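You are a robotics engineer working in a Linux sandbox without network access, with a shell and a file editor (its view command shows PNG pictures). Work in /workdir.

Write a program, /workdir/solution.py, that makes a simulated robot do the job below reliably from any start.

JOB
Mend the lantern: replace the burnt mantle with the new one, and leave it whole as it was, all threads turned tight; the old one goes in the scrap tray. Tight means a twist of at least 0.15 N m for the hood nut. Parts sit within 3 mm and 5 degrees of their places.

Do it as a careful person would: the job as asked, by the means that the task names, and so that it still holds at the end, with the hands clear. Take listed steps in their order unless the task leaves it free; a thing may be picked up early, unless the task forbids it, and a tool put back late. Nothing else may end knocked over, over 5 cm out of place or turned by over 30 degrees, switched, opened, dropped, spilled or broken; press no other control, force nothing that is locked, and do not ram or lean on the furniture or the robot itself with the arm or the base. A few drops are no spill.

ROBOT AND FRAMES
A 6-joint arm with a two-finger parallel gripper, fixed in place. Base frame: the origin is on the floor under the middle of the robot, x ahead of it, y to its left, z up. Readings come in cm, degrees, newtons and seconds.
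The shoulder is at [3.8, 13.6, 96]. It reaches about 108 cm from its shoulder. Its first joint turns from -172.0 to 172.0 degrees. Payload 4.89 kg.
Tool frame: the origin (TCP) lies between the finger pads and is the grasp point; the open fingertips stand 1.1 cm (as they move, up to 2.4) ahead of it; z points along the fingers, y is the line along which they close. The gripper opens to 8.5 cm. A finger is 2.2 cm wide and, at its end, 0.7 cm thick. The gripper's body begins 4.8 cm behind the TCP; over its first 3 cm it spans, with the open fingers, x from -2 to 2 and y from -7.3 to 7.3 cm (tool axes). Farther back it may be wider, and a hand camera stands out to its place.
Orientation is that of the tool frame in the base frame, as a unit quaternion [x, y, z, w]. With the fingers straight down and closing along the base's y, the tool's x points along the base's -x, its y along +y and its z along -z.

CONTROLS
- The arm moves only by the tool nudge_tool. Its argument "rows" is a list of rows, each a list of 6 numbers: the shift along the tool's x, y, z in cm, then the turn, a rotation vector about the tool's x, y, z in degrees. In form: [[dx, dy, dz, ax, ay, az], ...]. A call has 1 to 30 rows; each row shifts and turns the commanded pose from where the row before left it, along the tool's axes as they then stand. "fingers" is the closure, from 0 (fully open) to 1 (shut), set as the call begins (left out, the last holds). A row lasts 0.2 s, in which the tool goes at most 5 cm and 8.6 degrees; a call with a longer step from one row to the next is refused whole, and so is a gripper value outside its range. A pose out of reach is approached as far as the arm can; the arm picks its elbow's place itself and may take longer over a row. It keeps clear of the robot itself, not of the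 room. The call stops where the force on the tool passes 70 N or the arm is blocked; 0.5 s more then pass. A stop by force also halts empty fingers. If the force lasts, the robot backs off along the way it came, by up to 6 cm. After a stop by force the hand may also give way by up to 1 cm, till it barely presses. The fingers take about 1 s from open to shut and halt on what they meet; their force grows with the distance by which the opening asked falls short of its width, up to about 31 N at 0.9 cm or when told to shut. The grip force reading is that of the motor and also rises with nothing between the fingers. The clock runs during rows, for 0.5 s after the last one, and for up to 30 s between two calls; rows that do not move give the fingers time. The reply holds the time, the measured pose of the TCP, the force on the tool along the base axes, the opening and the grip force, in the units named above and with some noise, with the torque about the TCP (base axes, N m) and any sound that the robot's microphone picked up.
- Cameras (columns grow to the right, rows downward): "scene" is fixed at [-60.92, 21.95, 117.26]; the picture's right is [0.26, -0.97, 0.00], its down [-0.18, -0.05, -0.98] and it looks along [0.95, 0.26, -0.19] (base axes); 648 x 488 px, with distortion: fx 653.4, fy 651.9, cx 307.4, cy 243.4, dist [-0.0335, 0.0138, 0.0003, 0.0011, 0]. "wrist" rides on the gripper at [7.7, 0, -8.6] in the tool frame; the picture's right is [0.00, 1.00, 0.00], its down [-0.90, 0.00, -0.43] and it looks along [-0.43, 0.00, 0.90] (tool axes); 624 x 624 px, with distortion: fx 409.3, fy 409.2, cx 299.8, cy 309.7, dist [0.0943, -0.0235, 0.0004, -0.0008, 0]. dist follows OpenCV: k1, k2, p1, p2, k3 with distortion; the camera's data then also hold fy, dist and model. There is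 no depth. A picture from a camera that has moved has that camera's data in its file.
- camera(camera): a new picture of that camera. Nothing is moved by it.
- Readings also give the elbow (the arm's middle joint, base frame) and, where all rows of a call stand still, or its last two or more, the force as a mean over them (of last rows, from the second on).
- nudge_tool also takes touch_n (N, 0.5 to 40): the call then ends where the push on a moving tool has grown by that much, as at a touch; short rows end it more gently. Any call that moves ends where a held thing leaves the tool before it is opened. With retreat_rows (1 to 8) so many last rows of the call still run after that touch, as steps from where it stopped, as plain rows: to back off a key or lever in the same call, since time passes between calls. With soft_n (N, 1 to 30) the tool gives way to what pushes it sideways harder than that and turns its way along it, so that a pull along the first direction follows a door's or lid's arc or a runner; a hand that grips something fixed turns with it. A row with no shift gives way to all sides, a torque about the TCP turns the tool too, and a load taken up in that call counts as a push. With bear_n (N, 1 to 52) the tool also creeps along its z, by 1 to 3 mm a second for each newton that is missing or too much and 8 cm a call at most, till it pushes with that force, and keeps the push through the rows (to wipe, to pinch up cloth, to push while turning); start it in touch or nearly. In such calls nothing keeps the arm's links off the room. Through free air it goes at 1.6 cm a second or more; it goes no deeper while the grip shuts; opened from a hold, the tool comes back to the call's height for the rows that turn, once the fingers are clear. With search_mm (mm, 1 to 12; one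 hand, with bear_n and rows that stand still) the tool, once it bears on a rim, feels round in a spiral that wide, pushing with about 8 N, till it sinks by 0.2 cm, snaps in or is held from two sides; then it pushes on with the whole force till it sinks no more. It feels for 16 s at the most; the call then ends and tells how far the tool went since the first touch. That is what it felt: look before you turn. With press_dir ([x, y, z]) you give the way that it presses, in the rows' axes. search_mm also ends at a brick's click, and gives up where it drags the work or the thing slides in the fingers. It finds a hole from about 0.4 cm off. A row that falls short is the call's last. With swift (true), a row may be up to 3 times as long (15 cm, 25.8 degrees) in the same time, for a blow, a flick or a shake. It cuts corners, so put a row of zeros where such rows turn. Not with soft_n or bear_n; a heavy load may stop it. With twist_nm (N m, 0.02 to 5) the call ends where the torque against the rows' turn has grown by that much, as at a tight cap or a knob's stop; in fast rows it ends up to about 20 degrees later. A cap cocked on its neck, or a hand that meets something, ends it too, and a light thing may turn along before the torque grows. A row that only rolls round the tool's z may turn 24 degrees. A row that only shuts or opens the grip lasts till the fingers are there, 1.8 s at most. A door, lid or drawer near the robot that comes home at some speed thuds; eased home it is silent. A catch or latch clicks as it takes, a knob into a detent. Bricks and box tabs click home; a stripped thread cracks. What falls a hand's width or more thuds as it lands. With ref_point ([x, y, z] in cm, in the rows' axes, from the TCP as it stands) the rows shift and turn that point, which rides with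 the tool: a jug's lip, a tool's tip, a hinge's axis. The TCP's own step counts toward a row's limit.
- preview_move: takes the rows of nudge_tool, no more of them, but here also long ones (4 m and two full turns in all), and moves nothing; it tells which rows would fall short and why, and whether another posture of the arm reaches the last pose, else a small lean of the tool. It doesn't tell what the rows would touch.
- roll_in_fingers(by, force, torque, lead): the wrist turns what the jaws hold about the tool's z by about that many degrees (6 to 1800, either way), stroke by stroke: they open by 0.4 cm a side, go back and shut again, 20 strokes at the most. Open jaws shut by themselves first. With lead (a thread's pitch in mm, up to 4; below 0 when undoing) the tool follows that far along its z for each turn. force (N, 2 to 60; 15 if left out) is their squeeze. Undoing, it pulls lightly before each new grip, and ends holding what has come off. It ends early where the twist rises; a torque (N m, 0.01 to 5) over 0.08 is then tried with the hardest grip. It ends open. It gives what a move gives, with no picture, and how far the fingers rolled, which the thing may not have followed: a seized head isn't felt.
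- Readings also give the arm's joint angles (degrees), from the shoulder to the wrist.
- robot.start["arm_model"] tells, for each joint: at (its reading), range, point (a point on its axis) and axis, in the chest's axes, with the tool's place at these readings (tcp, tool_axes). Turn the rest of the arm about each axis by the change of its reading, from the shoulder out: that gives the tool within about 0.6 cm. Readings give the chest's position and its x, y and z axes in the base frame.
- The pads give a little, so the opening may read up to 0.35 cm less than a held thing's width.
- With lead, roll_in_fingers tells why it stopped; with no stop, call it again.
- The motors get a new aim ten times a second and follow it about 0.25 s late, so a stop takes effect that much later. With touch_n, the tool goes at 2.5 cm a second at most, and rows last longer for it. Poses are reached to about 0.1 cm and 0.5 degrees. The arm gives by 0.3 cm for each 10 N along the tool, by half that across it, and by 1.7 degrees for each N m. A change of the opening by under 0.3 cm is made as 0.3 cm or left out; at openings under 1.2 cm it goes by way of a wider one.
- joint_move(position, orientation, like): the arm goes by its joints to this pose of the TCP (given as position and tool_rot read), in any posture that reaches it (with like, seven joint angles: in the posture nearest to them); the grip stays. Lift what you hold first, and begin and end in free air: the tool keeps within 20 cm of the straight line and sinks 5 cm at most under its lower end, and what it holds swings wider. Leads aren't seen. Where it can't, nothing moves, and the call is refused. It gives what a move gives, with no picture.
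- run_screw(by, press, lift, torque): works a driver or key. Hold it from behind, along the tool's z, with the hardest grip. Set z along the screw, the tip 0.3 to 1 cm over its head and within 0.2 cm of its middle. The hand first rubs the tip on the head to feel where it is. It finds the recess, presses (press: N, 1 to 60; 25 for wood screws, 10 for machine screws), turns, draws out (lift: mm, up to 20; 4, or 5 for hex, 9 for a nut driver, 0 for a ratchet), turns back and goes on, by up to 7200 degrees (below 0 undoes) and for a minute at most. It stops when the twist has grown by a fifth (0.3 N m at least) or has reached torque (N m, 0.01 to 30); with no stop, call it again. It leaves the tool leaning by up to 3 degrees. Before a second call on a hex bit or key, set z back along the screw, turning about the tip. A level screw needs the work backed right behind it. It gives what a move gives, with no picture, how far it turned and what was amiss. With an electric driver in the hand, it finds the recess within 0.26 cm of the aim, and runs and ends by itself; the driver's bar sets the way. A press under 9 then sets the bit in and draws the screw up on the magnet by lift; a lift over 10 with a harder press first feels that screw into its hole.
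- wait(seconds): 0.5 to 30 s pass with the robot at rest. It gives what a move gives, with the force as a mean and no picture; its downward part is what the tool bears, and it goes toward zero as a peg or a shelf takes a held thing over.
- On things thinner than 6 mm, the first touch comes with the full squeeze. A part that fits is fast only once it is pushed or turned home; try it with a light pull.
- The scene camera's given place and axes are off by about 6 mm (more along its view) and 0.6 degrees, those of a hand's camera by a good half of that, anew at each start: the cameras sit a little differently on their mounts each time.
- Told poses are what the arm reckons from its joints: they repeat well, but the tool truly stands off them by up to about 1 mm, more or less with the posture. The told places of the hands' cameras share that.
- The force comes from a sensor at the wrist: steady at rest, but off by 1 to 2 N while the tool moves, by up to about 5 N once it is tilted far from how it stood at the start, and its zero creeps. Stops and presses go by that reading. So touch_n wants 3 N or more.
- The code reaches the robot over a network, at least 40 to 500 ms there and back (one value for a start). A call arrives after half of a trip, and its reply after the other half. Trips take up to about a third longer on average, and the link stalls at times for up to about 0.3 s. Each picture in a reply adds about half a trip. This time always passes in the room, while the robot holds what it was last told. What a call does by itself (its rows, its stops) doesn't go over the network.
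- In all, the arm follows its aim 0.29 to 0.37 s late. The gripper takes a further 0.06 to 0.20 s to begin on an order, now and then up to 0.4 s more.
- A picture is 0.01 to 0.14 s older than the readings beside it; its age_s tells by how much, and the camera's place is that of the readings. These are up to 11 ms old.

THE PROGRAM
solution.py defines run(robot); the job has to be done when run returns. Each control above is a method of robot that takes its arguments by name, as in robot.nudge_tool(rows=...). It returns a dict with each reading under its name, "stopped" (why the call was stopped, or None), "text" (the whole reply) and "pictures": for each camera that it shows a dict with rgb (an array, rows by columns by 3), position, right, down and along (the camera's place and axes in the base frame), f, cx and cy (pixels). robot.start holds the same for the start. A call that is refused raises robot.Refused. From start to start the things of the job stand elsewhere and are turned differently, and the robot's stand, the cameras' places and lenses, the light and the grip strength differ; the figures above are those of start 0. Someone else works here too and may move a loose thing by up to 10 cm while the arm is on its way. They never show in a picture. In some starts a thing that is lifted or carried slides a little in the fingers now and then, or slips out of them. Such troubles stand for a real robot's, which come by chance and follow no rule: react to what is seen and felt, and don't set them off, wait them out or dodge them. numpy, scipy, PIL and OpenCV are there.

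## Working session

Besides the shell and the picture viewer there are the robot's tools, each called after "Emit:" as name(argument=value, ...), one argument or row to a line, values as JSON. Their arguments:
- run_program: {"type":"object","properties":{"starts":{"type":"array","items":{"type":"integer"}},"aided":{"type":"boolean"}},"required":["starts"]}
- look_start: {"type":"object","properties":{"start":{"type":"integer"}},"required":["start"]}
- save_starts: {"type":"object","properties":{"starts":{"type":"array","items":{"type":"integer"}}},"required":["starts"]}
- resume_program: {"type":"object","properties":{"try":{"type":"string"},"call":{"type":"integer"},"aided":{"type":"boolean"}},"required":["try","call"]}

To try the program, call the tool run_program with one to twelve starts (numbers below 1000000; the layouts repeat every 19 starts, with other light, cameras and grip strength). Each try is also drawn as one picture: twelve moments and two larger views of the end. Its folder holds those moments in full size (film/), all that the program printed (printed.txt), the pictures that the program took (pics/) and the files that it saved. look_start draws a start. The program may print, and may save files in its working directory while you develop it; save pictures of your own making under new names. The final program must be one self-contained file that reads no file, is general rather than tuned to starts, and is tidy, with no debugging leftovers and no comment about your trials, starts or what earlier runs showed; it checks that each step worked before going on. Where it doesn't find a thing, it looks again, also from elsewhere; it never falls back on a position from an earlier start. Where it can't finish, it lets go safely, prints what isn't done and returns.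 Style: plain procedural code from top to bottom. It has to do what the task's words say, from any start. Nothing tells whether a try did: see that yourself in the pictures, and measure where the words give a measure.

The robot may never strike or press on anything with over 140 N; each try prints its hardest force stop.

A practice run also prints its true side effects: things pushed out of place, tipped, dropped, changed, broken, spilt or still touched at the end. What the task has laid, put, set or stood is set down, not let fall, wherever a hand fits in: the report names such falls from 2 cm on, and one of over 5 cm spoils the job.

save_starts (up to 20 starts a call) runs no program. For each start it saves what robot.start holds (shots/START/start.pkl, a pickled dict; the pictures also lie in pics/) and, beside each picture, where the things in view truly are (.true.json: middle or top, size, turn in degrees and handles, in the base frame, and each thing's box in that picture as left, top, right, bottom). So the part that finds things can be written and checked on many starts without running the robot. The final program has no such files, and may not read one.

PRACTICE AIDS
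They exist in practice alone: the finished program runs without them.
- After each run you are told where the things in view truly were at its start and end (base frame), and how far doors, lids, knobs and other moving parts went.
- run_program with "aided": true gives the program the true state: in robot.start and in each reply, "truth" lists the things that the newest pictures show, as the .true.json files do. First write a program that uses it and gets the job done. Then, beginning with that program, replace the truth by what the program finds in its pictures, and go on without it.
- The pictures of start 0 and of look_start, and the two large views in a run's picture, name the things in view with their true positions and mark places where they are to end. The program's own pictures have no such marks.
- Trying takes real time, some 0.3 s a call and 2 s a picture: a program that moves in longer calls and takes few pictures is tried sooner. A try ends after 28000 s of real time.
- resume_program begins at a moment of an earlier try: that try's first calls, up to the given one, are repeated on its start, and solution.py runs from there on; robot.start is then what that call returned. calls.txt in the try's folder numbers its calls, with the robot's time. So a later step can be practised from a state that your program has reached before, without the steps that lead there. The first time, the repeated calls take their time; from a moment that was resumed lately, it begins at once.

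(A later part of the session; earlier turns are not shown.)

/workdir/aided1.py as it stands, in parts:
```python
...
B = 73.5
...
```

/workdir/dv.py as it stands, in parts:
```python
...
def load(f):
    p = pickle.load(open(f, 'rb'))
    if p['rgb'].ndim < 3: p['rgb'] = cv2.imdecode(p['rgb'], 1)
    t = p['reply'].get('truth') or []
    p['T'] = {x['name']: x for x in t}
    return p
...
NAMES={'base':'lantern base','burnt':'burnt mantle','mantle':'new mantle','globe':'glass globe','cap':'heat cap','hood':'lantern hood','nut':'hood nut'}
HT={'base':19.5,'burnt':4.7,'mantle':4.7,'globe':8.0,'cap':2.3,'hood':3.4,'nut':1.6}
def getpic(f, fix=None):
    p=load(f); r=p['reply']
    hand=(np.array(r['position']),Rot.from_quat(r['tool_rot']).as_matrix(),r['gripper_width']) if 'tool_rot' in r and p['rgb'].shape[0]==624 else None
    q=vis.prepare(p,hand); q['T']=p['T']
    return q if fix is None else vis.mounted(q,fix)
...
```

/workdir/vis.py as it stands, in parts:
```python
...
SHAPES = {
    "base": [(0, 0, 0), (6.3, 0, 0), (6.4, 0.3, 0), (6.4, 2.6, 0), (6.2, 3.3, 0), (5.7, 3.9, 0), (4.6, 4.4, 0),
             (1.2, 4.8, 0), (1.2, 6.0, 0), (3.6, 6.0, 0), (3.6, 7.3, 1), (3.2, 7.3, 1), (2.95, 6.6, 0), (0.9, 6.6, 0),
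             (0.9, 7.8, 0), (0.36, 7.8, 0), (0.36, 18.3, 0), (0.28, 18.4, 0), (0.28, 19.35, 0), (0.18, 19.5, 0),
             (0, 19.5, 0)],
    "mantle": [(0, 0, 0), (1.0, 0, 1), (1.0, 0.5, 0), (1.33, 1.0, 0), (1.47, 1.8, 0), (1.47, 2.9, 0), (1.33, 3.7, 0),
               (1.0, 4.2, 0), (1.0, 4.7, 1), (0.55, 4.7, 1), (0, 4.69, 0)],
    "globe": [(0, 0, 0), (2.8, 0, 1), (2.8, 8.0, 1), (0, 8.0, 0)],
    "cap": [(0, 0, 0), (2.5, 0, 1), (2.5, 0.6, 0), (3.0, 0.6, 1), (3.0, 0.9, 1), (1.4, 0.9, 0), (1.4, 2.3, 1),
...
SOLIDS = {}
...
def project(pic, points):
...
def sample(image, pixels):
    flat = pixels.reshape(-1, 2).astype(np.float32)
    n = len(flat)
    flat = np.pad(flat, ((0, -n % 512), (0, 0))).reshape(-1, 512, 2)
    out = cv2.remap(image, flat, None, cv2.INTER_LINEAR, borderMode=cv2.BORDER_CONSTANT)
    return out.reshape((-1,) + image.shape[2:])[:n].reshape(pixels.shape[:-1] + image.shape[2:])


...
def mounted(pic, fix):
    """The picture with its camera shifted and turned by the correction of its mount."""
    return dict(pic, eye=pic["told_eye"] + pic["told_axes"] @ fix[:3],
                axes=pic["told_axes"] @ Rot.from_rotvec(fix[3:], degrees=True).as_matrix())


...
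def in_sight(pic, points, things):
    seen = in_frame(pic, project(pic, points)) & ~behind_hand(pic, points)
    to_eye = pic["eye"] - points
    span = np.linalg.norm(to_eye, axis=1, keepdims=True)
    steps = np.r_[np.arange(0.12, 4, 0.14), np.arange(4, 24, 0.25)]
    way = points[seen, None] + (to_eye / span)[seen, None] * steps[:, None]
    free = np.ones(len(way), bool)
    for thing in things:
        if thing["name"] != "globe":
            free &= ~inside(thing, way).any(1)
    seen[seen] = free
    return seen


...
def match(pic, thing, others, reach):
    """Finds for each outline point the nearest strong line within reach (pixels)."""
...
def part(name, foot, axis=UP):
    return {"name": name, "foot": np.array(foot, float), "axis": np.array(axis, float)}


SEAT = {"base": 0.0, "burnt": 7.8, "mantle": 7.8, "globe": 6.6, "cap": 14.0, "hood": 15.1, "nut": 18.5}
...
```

View /workdir/pics/m.png

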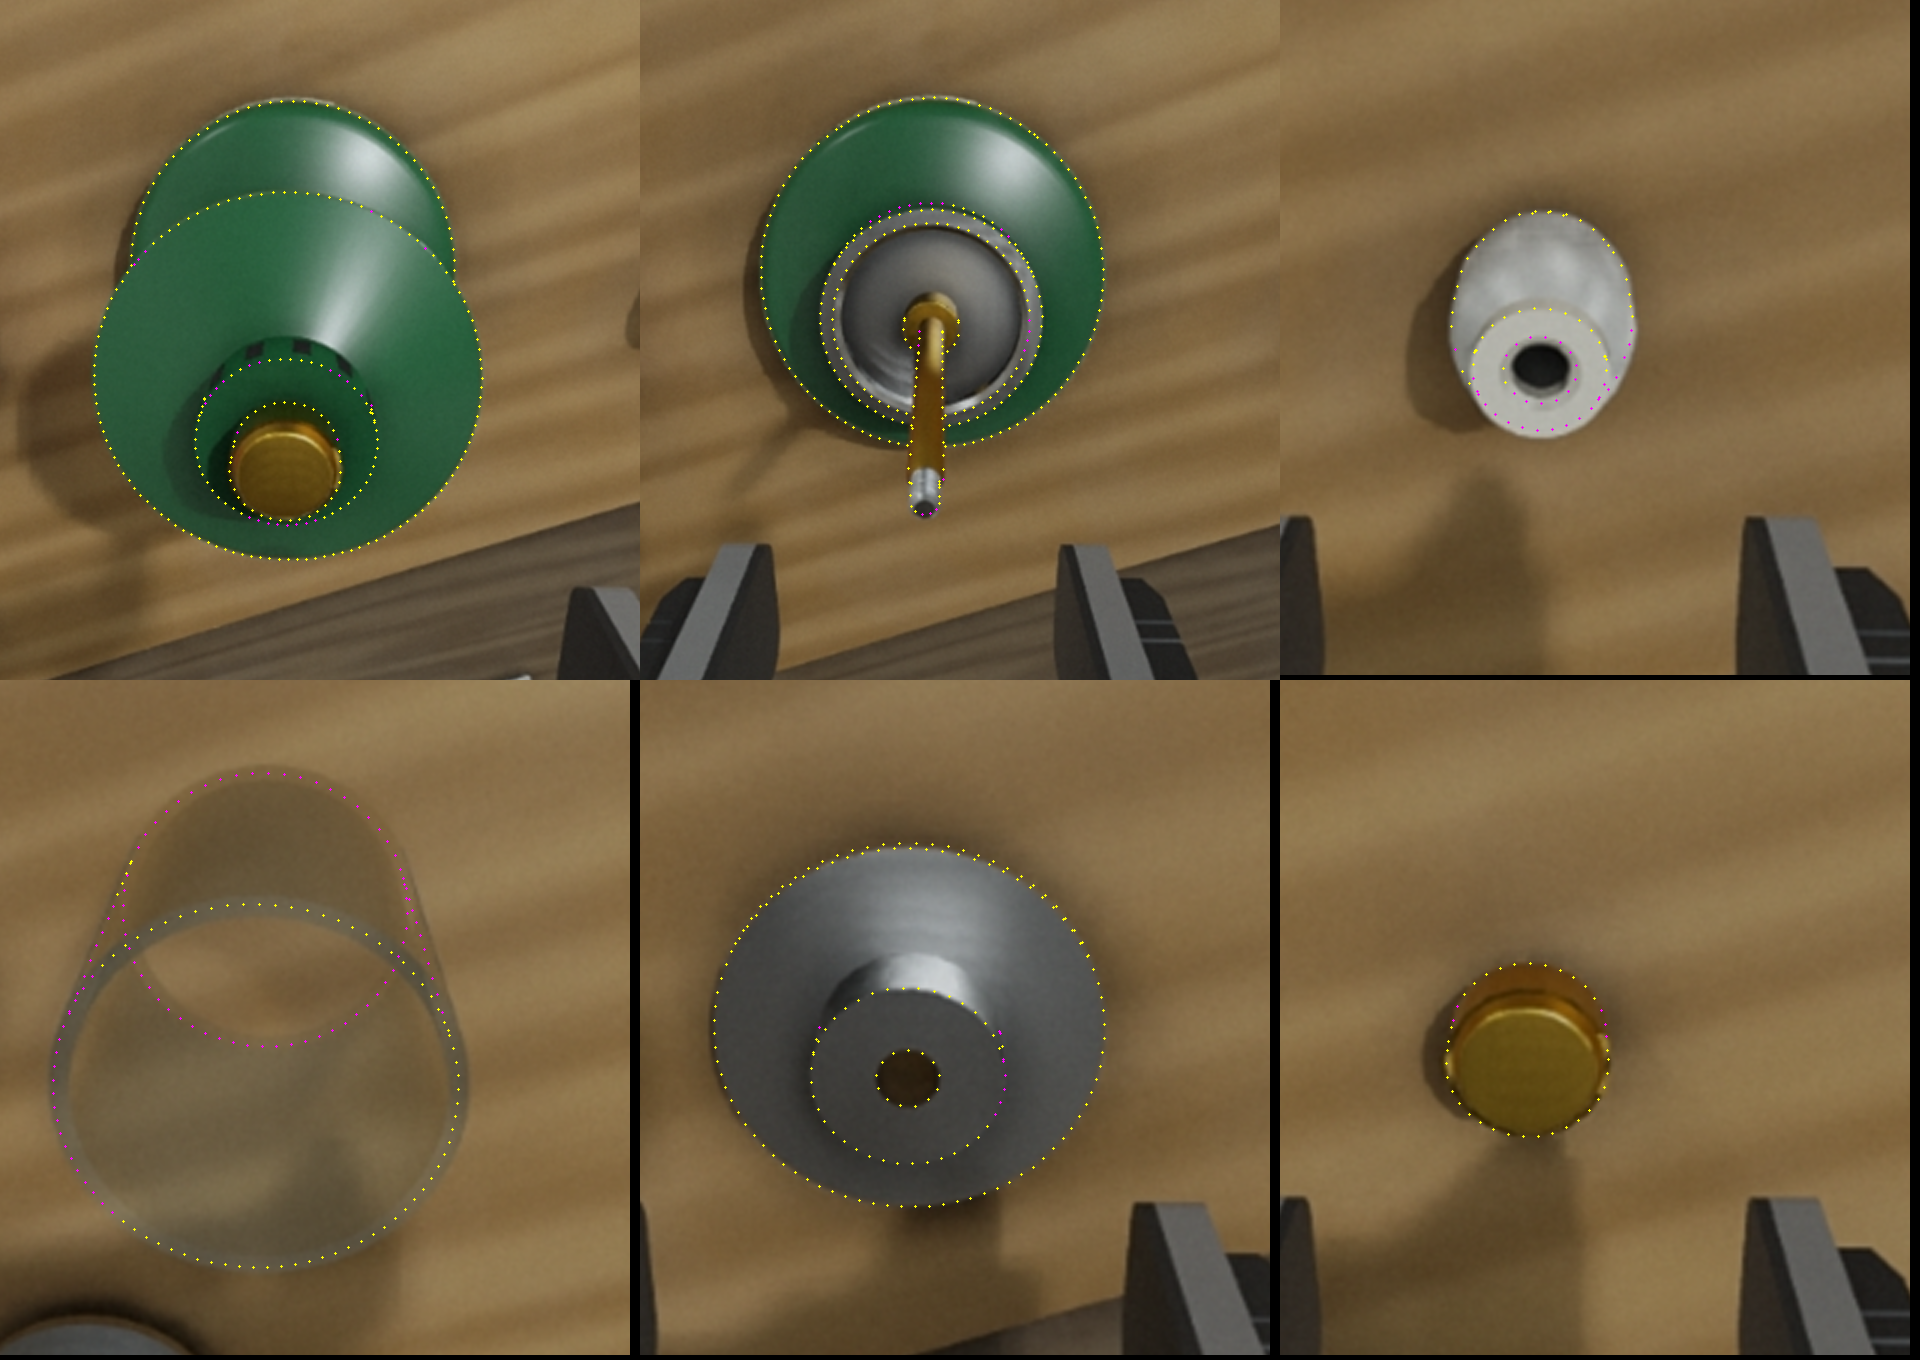

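```bash
cd /workdir && python3 - <<'E'
s=open('vis.py').read()
s=s.replace('''        if thing["name"] != "globe":
            a = a[(below != above) | (below & (sharp > 0))]
''','''        if thing["name"] == "globe":
            a = a[below if i == 1 else above]
        else:
            a = a[(below != above) | (below & (sharp > 0))]
''')
s=s.replace('''(0, 0, 0), (1.0, 0, 1), (1.0, 0.5, 0), (1.33, 1.0, 0), (1.47, 1.8, 0), (1.47, 2.9, 0), (1.33, 3.7, 0),
               (1.0, 4.2, 0), (1.0, 4.7, 1), (0.55, 4.7, 1), (0, 4.69, 0)]''','''(0, 0, 0), (1.05, 0, 1), (1.05, 0.5, 0), (1.33, 1.0, 0), (1.47, 1.8, 0), (1.47, 2.9, 0), (1.33, 3.7, 0),
               (1.05, 4.2, 0), (1.05, 4.7, 1), (0.7, 4.7, 0), (0.47, 4.58, 1), (0, 4.57, 0)]''')
s=s.replace("(0, 0, 0), (2.8, 0, 1), (2.8, 8.0, 1), (0, 8.0, 0)","(0, 0, 0), (2.75, 0, 1), (2.75, 8.0, 1), (0, 8.0, 0)")
open('vis.py','w').write(s)
E
cat > prof.py <<'E'
from dv import *
import scipy.sparse as sp, scipy.sparse.linalg as spl, random
fx=pickle.load(open('fix.pkl','rb'))
random.seed(0)
files={}
for run in fx:
    fs=sorted(glob.glob(run+'/*.pkl')); fs=[f for f in fs if 'lost' not in f and 'caught' not in f]
    files[run]=[f for f in fs if '_cal' in f]+random.sample([f for f in fs if '_cal' not in f],16)
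files['s2']=[f for f in glob.glob('runs/00[25678]_start2/*.pkl') if 'card' not in f]; fx['s2']=np.array([0.3,0.3,0,0,0,0.])
names=['base','mantle','globe','cap','hood','nut']
def things(p):
    out=[]
    for n,full in NAMES.items():
        x=p['T'].get(full)
        if x and x['tilt']<=1:
            c=np.array(x['centre'],float); z=c[2]-HT[n]/2
            for z0 in (73.5,73.9,73.5+vis.SEAT[n]):
                if abs(z-z0)<0.11: z=z0
            out.append(vis.part(n,[c[0],c[1],z]))
    return out
for it,reach in enumerate((5,3,2.5,2.5)):
    col={}; N=0
    for n in names: col[n]=N; N+=2*len(vis.SHAPES[n])
    prior=[0.02]*N
    for run in files: col[run]=N; N+=6; prior+=[.5]*6
    R=[];C=[];V=[];B=[]; row=0
    for run,fs in files.items():
        for f in fs:
            p=getpic(f,fx[run]); ts=things(p)
            for t in ts:
                oth=[o for o in ts if o is not t]; n='mantle' if t['name']=='burnt' else t['name']
                glass=[o for o in oth if o['name']=='globe' and np.linalg.norm(o['foot'][:2]-t['foot'][:2])<1]
                if glass and t['name'] in('burnt','mantle'): continue
                if t['name']=='base' and p['T'].get('glass globe') is None and any(o['name']=='hood' for o in oth): continue
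                arms,nm,goal,w,sh=vis.match(p,t,oth,reach)
                if len(arms)<15: continue
                X=t['foot']+arms; u=vis.project(p,X); r=np.hypot(arms[:,0],arms[:,1]); er=arms*[1,1,0]/r[:,None]
                J=lambda d:((vis.project(p,X+1e-3*d)-u)*nm).sum(1)/1e-3
                w=w/np.sqrt(1+(sh/(0.3*reach))**2)*0.3
                S=np.array(vis.SHAPES[n])[:,:2]; a,b=S[:-1],S[1:]; q=np.c_[r,arms[:,2]]
                tt=np.clip(((q[:,None]-a)*(b-a)).sum(2)/((b-a)**2).sum(1),0,1); j=np.linalg.norm(a+tt[...,None]*(b-a)-q[:,None],axis=2).argmin(1); tt=tt[np.arange(len(j)),j]
                rr=row+np.arange(len(j))
                def add(c,v): R.append(rr); C.append(c+0*rr); V.append(v*w)
                for k,d in enumerate((er,vis.UP)):
                    add(col[n]+2*j+k,J(d)*(1-tt)); add(col[n]+2*j+2+k,J(d)*tt)
                for k in range(6):
                    d=np.zeros(6); d[k]=1e-3; add(col[run]+k,((vis.project(vis.mounted(p,fx[run]+d),X)-u)*nm).sum(1)/1e-3)
                for k in range(3): add(N+k,J(np.eye(3)[k]))
                N+=3; prior+=[0.04,0.04,0.03]; B.append(sh*w); row+=len(j)
    A=sp.csr_matrix((np.concatenate(V),(np.concatenate(R),np.concatenate(C))),shape=(row,N)); b=np.concatenate(B)
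    H=(A.T@A+sp.diags(1/np.array(prior)**2)).tocsc(); x=spl.spsolve(H,A.T@b)
    for n in names:
        S=np.array(vis.SHAPES[n],float); S[1:-1,:2]+=x[col[n]:col[n]+2*len(S)].reshape(-1,2)[1:-1]; S[-1,1]=S[-2,1]-0.01; S[0,1]=S[1,1]
        vis.SHAPES[n]=S.tolist()
    vis.SHAPES['burnt']=vis.SHAPES['mantle']; vis.SOLIDS.clear()
    for run in files: fx[run]=fx[run]+x[col[run]:col[run]+6]
    print(it,np.sqrt((b**2).mean())/0.3,flush=True)
for n in names: print(n,[(round(a,2),round(b,2),int(c)) for a,b,c in vis.SHAPES[n]])
for run in fx: print(run,fx[run].round(2))
pickle.dump(fx,open('fix2.pkl','wb'))
E
time python3 prof.py
```

```text
0 0.8451680931162563
1 0.5060316632393781
2 0.4202448296168391
3 0.41368386755209935
base [(0.0, 0.03, 0), (6.2, 0.03, 0), (6.28, 0.23, 0), (6.36, 2.68, 0), (6.22, 3.25, 0), (5.65, 3.85, 0), (4.6, 4.4, 0), (1.2, 4.8, 0), (1.2, 6.0, 0), (3.52, 6.02, 0), (3.61, 7.31, 1), (3.15, 7.31, 1), (2.92, 6.61, 0), (0.86, 6.6, 0), (0.87, 7.79, 0), (0.37, 7.8, 0), (0.39, 18.26, 0), (0.3, 18.4, 0), (0.3, 19.36, 0), (0.21, 19.52, 0), (0.0, 19.51, 0)]
mantle [(0.0, -0.0, 0), (1.05, -0.0, 1), (1.05, 0.48, 0), (1.38, 0.97, 0), (1.52, 1.78, 0), (1.52, 2.92, 0), (1.38, 3.71, 0), (1.04, 4.18, 0), (1.06, 4.71, 1), (0.72, 4.65, 0), (0.42, 4.55, 1), (0.0, 4.54, 0)]
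globe [(0.0, 0.0, 0), (2.79, 0.0, 1), (2.77, 8.02, 1), (0.0, 8.01, 0)]
cap [(0.0, 0.02, 0), (2.49, 0.02, 1), (2.5, 0.6, 0), (2.95, 0.58, 1), (3.0, 0.91, 1), (1.38, 0.9, 0), (1.38, 2.31, 1), (0.44, 2.31, 1), (0.0, 2.3, 0)]
hood [(0.0, 0.07, 0), (4.97, 0.07, 1), (4.98, 0.28, 0), (2.05, 1.81, 0), (2.06, 3.38, 1), (0.44, 3.42, 1), (0.0, 3.41, 0)]
nut [(0.0, -0.01, 0), (0.81, -0.01, 0), (0.8, 0.3, 0), (1.16, 0.28, 0), (1.19, 1.3, 0), (0.97, 1.59, 0), (0.0, 1.58, 0)]
runs/012_start0 [ 0.06  0.27  0.25  0.19 -0.06 -0.03]
runs/012_start11 [ 0.13  0.12 -0.27  0.1  -0.15  0.2 ]
runs/012_start3 [ 0.07 -0.01 -0.11 -0.37  0.3   0.1 ]
runs/012_start8 [ 0.28 -0.07 -0.07 -0.4   0.24  0.22]
runs/013_start1 [-0.42  0.15  0.57  0.05 -0.16 -0.27]
runs/013_start10 [ 0.06 -0.19  0.65 -0.05  0.06 -0.14]
runs/013_start12 [-0.13  0.01 -0.04  0.26 -0.32 -0.05]
runs/013_start13 [ 0.4   0.16 -0.17  0.04 -0.08 -0.12]
runs/013_start14 [-0.02 -0.14 -0.37  0.56  0.08  0.24]
runs/013_start4 [-0.12 -0.01  0.17 -0.14  0.23 -0.45]
runs/013_start5 [ 0.21  0.48 -1.13  0.24 -0.18 -0.27]
runs/013_start6 [-0.09 -0.14 -0.1   0.1  -0.22 -0.11]
runs/013_start7 [-0.4  -0.01  0.41  0.14  0.08  0.08]
runs/013_start9 [ 0.07  0.1   0.27 -0.15  0.26 -0.06]
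s2 [ 0.29  0.32  0.01  0.02 -0.09  0.02]/workdir/vis.py:188: RuntimeWarning: Mean of empty slice.
  return points[seen] @ B.T, normals, seen.mean()
numpy/_core/_methods.py:144: RuntimeWarning: invalid value encountered in scalar divide
  ret = ret.dtype.type(ret / rcount)

real	1m39.211s
user	1m38.384s
sys	0m0.685s
```

```bash
cd /workdir && ls && cat vis.py
```

```text
aided1.py
dv.py
fix.pkl
fix2.pkl
lib0.py
mont.py
ov.py
pics
prof.py
runs
shots
solution.py
start0
t1.py
vis.py
import cv2
import numpy as np
from scipy.optimize import least_squares
from scipy.spatial.transform import Rotation as Rot

UP = np.array([0.0, 0.0, 1.0])
DOWN_AXES = np.diag([-1.0, 1.0, -1.0])

# Profiles (radius, height, 1 for a sharp edge) of the turned parts, in cm from the foot.
SHAPES = {
    "base": [(0, 0, 0), (6.3, 0, 0), (6.4, 0.3, 0), (6.4, 2.6, 0), (6.2, 3.3, 0), (5.7, 3.9, 0), (4.6, 4.4, 0),
             (1.2, 4.8, 0), (1.2, 6.0, 0), (3.6, 6.0, 0), (3.6, 7.3, 1), (3.2, 7.3, 1), (2.95, 6.6, 0), (0.9, 6.6, 0),
             (0.9, 7.8, 0), (0.36, 7.8, 0), (0.36, 18.3, 0), (0.28, 18.4, 0), (0.28, 19.35, 0), (0.18, 19.5, 0),
             (0, 19.5, 0)],
    "mantle": [(0, 0, 0), (1.05, 0, 1), (1.05, 0.5, 0), (1.33, 1.0, 0), (1.47, 1.8, 0), (1.47, 2.9, 0), (1.33, 3.7, 0),
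               (1.05, 4.2, 0), (1.05, 4.7, 1), (0.7, 4.7, 0), (0.47, 4.58, 1), (0, 4.57, 0)],
    "globe": [(0, 0, 0), (2.75, 0, 1), (2.75, 8.0, 1), (0, 8.0, 0)],
    "cap": [(0, 0, 0), (2.5, 0, 1), (2.5, 0.6, 0), (3.0, 0.6, 1), (3.0, 0.9, 1), (1.4, 0.9, 0), (1.4, 2.3, 1),
            (0.45, 2.3, 1), (0, 2.29, 0)],
    "hood": [(0, 0, 0), (5.0, 0, 1), (5.0, 0.25, 0), (2.05, 1.8, 0), (2.05, 3.4, 1), (0.45, 3.4, 1), (0, 3.39, 0)],
    "nut": [(0, 0, 0), (0.8, 0, 0), (0.8, 0.3, 0), (1.17, 0.3, 0), (1.17, 1.35, 0), (0.98, 1.6, 0), (0, 1.6, 0)],
}
SHAPES["burnt"] = SHAPES["mantle"]
SOLIDS = {}
CELL = 0.04


def unit(v):
    v = np.asarray(v, float)
    return v / np.linalg.norm(v)


def axes_about(axis):
    x = unit(np.cross([0.0, 1.0, 0.0] if abs(axis[1]) < 0.9 else [1.0, 0.0, 0.0], axis))
    return np.column_stack([x, np.cross(axis, x), axis])


def tip_ahead(width):
    """How far the fingertips stand ahead of the TCP at this opening."""
    return 1.1 + 5.3 * (np.sqrt(1 - (0.656 - (8.5 - width) / 11.43) ** 2) - 0.755)


def project(pic, points):
    d = (points - pic["eye"]) @ pic["axes"]
    depth = np.maximum(d[..., 2], 0.1)
    x, y = np.clip(d[..., 0] / depth, -1.3, 1.3), np.clip(d[..., 1] / depth, -1.3, 1.3)
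    k1, k2, p1, p2, k3 = pic["dist"]
    r2 = x * x + y * y
    g = 1 + r2 * (k1 + r2 * (k2 + r2 * k3))
    return np.stack([pic["cx"] + pic["f"] * (x * g + 2 * p1 * x * y + p2 * (r2 + 2 * x * x)),
                     pic["cy"] + pic["fy"] * (y * g + p1 * (r2 + 2 * y * y) + 2 * p2 * x * y)], -1)


def rays(pic, pixels):
    k = np.array([[pic["f"], 0, pic["cx"]], [0, pic["fy"], pic["cy"]], [0, 0, 1]])
    xy = cv2.undistortPoints(np.asarray(pixels, float).reshape(-1, 1, 2), k, np.asarray(pic["dist"], float))[:, 0]
    d = np.column_stack([xy, np.ones(len(xy))]) @ pic["axes"].T
    return d / np.linalg.norm(d, axis=1, keepdims=True)


def sample(image, pixels):
    flat = pixels.reshape(-1, 2).astype(np.float32)
    n = len(flat)
    flat = np.pad(flat, ((0, -n % 512), (0, 0))).reshape(-1, 512, 2)
    out = cv2.remap(image, flat, None, cv2.INTER_LINEAR, borderMode=cv2.BORDER_CONSTANT)
    return out.reshape((-1,) + image.shape[2:])[:n].reshape(pixels.shape[:-1] + image.shape[2:])


def in_frame(pic, pixels, margin=4):
    h, w = pic["rgb"].shape[:2]
    return ((pixels >= margin) & (pixels < [w - margin, h - margin])).all(-1)


def mounted(pic, fix):
    """The picture with its camera shifted and turned by the correction of its mount."""
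    return dict(pic, eye=pic["told_eye"] + pic["told_axes"] @ fix[:3],
                axes=pic["told_axes"] @ Rot.from_rotvec(fix[3:], degrees=True).as_matrix())


def prepare(raw, hand=None):
    """Adds colour ratios and maps of edges and of the glass's bluish ridges to a picture."""
    axes = np.column_stack([raw["right"], raw["down"], raw["along"]])
    u, _, v = np.linalg.svd(axes)
    pic = dict(rgb=raw["rgb"], f=raw["f"], fy=raw.get("fy", raw["f"]), cx=raw["cx"], cy=raw["cy"], hand=hand,
               dist=raw.get("dist", np.zeros(5)), told_eye=np.array(raw["position"], float), told_axes=u @ v)
    rgb = raw["rgb"].astype(np.float32)
    soft = cv2.GaussianBlur(rgb, (0, 0), 0.9)
    logs = np.log(soft + 8)
    pic["colour"] = np.dstack([logs[..., 0] - logs[..., 1], logs[..., 2] - logs[..., 1], soft.mean(2)])
    level = cv2.GaussianBlur(rgb, (0, 0), 4) + 15
    mix = np.array([[0.15, 0.15, 0.15], [1, -1, 0], [0, -1, 1]], np.float32).T
    gx = (cv2.Sobel(soft, cv2.CV_32F, 1, 0, scale=0.125) / level) @ mix
    gy = (cv2.Sobel(soft, cv2.CV_32F, 0, 1, scale=0.125) / level) @ mix
    pic["edge"] = np.dstack([(gx * gx).sum(2), 2 * (gx * gy).sum(2), (gy * gy).sum(2)]) / 0.03 ** 2
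    blue = cv2.GaussianBlur(pic["colour"][..., 1] - 0.5 * pic["colour"][..., 0], (0, 0), 1.6)
    pic["ridge"] = np.dstack([cv2.Sobel(blue, cv2.CV_32F, 2, 0, scale=0.25), cv2.Sobel(blue, cv2.CV_32F, 1, 1, scale=0.5),
                              cv2.Sobel(blue, cv2.CV_32F, 0, 2, scale=0.25)]) / -0.01
    return mounted(pic, np.zeros(6))


def strength(pic, name, pixels, normals):
    """Strength of the part's kind of line across the normals; about 1 for a clear one."""
    t = sample(pic["ridge" if name == "globe" else "edge"], pixels)
    nx, ny = normals[..., 0], normals[..., 1]
    s = np.maximum(t[..., 0] * nx * nx + t[..., 1] * nx * ny + t[..., 2] * ny * ny, 0)
    return s if name == "globe" else np.sqrt(s)


def inside(thing, points):
    name = thing["name"]
    if name not in SOLIDS:
        corners = np.round(np.array(SHAPES[name])[:, :2] / CELL).astype(np.int32) + [0, 3]
        solid = np.zeros((corners[:, 1].max() + 4, corners[:, 0].max() + 4), np.uint8)
        SOLIDS[name] = cv2.erode(cv2.fillPoly(solid, [corners], 1), np.ones((3, 3), np.uint8)) > 0
    solid = SOLIDS[name]
    d = points - thing["foot"]
    z = d @ thing["axis"]
    r = np.sqrt(np.maximum((d * d).sum(-1) - z * z, 0))
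    return solid[np.clip(z / CELL + 3.5, 0, solid.shape[0] - 1).astype(int),
                 np.clip(r / CELL + 0.5, 0, solid.shape[1] - 1).astype(int)]


def behind_hand(pic, points):
    """Which points the gripper hides from the wrist camera."""
    if pic["hand"] is None:
        return np.zeros(len(points), bool)
    p, R, width = pic["hand"]
    eye, d = (pic["eye"] - p) @ R, (points - pic["eye"]) @ R
    d = np.where(np.abs(d) < 1e-6, 1e-6, d)
    tip, h = tip_ahead(width), width / 2
    boxes = [((-2.1, -9, -20), (2.1, 9, -4.6))]
    for x, y0, y1, z in ((1.25, h - 0.08, h + 0.95, tip + 0.15), (1.0, h + 0.5, h + 1.5, tip - 1.0),
                         (1.5, h - 0.2, h + 2.0, tip - 3.4), (1.5, h, h + 4.2, tip - 4.2), (2.15, min(h - 0.3, 1.3), 9, tip - 5.3)):
        boxes += [((-x, y0, -20), (x, y1, z)), ((-x, -y1, -20), (x, -y0, z))]
    hidden = np.zeros(len(points), bool)
    for low, high in boxes:
        a, b = (np.array(low) - eye) / d, (np.array(high) - eye) / d
        enter, leave = np.minimum(a, b).max(1), np.maximum(a, b).min(1)
        hidden |= (enter < leave) & (enter < 1) & (leave > 0)
    return hidden


def in_sight(pic, points, things):
    seen = in_frame(pic, project(pic, points)) & ~behind_hand(pic, points)
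    to_eye = pic["eye"] - points
    span = np.linalg.norm(to_eye, axis=1, keepdims=True)
    steps = np.r_[np.arange(0.12, 4, 0.14), np.arange(4, 24, 0.25)]
    way = points[seen, None] + (to_eye / span)[seen, None] * steps[:, None]
    free = np.ones(len(way), bool)
    for thing in things:
        if thing["name"] != "globe":
            free &= ~inside(thing, way).any(1)
    seen[seen] = free
    return seen


def outline(pic, thing, others=(), gap=5.0):
    """Visible outline points of a part in its own frame, their picture normals, and the share that is in sight."""
    shape = np.array(SHAPES[thing["name"]], float)
    B = axes_about(thing["axis"])
    eye = (pic["eye"] - thing["foot"]) @ B
    rho, bearing = max(np.hypot(eye[0], eye[1]), 1e-6), np.arctan2(eye[1], eye[0])
    nr, nz = np.diff(shape[:, 1]), -np.diff(shape[:, 0])
    points, tangents = [], []
    for i in range(1, len(shape) - 1):
        r, z, sharp = shape[i]
        pitch = gap * np.hypot(rho, eye[2] - z) / pic["f"]
        a = np.linspace(0, 2 * np.pi, int(max(2 * np.pi * r / pitch, 12)), endpoint=False)
        below, above = (nr[j] * (rho * np.cos(a - bearing) - r) + nz[j] * (eye[2] - z) > 0 for j in (i - 1, i))
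        if thing["name"] == "globe":
            a = a[below if i == 1 else above]
        else:
            a = a[(below != above) | (below & (sharp > 0))]
        points.append(np.column_stack([r * np.cos(a), r * np.sin(a), z + 0 * a]))
        tangents.append(np.column_stack([-np.sin(a), np.cos(a), 0 * a]))
        limb = (r - nz[i] * (eye[2] - z) / nr[i]) / rho if abs(nr[i]) > 0.05 else 2
        if abs(limb) < 1:
            for a in (bearing + np.arccos(limb), bearing - np.arccos(limb)):
                ends = np.array([[q[0] * np.cos(a), q[0] * np.sin(a), q[1]] for q in shape[i:i + 2]])
                n = int(np.linalg.norm(np.diff(project(pic, thing["foot"] + ends @ B.T), axis=0)) / gap + 0.5)
                points.append(ends[0] + np.outer((np.arange(n) + 0.5) / max(n, 1), ends[1] - ends[0]))
                tangents.append(np.tile(unit(ends[1] - ends[0]), (n, 1)))
    points, tangents = np.vstack(points), np.vstack(tangents)
    world = thing["foot"] + points @ B.T
    seen = in_sight(pic, world, [thing, *others])
    along = project(pic, world[seen] + 0.02 * tangents[seen] @ B.T) - project(pic, world[seen])
    normals = along[:, ::-1] * [1, -1] / (np.linalg.norm(along, axis=1, keepdims=True) + 1e-9)
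    return points[seen] @ B.T, normals, seen.mean()


def match(pic, thing, others, reach):
    """Finds for each outline point the nearest strong line within reach (pixels)."""
    arms, normals, _ = outline(pic, thing, others)
    pixels = project(pic, thing["foot"] + arms)
    if not len(arms):
        return arms, normals, pixels, np.zeros(0), np.zeros(0)
    s = np.arange(-reach - 0.5, reach + 0.6, 0.5)
    line = pixels[:, None] + normals[:, None] * s[:, None]
    side = 1.5 * normals[:, None, ::-1] * [1, -1]
    g = sum(strength(pic, thing["name"], line + k * side, normals[:, None]) for k in (-1, 0, 1)) / 3
    peak = (g[:, 1:-1] >= g[:, :-2]) & (g[:, 1:-1] > g[:, 2:])
    k = np.argmax(peak * np.sqrt(g[:, 1:-1]) * np.exp(-(s[1:-1] / reach) ** 2), 1)
    i = np.arange(len(k))
    a, b, c = g[i, k], g[i, k + 1], g[i, k + 2]
    shift = s[k + 1] + 0.25 * np.clip((c - a) / np.maximum(2 * b - a - c, 1e-6), -1, 1)
    weight = peak[i, k] * np.clip(b / 0.8, 0, 1)
    return arms, normals, pixels + normals * shift[:, None], weight, shift


def fit(scene, start, sigma, reaches=(6, 4, 2.5, 2)):
    """Fits the numbers that scene() turns into (picture, thing, things in the way) to the pictures' lines.

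    Returns the numbers and the share of the outline that lies on a line."""
    start, sigma = np.asarray(start, float), np.asarray(sigma, float)
    x = start.copy()
    for reach in reaches:
        views = scene(x)
        found = [match(*view, reach) for view in views]

        def misses(v):
            out = []
            for (pic, thing, _), (_, was, _), (arms, normals, goal, weight, _) in zip(scene(v), views, found):
                turn = np.cross(was["axis"], thing["axis"])
                moved = thing["foot"] + arms + np.cross(turn, arms)
                e = ((project(pic, moved) - goal) * normals).sum(1) / (0.3 * reach)
                out.append(weight * np.sign(e) * np.sqrt(np.log1p(e * e)))
            return np.concatenate(out + [(v - start) / sigma])

        x = least_squares(misses, x, x_scale=sigma, max_nfev=6).x
    found = [match(*view, 3) for view in scene(x)]
    good = np.concatenate([(weight > 0.4) & (np.abs(shift) < 1.5) for _, _, _, weight, shift in found])
    return x, (good.sum() / max(len(good), 20))


def shift_to_lines(pic, thing, others, radius):
    """The level shift, within radius cm, that lays most of the outline on lines."""
    arms, normals, _ = outline(pic, thing, others, gap=7.0)
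    if not len(arms):
        return np.zeros(3)
    step = max(1.6 * np.linalg.norm(pic["eye"] - thing["foot"] - arms.mean(0)) / pic["f"], radius / 16)
    g = np.arange(-radius, radius + step / 2, step)
    shifts = np.stack(np.meshgrid(g, g, [0.0]), -1).reshape(-1, 3)
    pixels = project(pic, thing["foot"] + shifts[:, None] + arms)
    return shifts[np.argmax(np.tanh(strength(pic, thing["name"], pixels, normals) / 1.5).sum(1))]


def part(name, foot, axis=UP):
    return {"name": name, "foot": np.array(foot, float), "axis": np.array(axis, float)}


SEAT = {"base": 0.0, "burnt": 7.8, "mantle": 7.8, "globe": 6.6, "cap": 14.0, "hood": 15.1, "nut": 18.5}


def stack(foot, names):
    return [part(name, foot + SEAT[name] * UP) for name in names]
```

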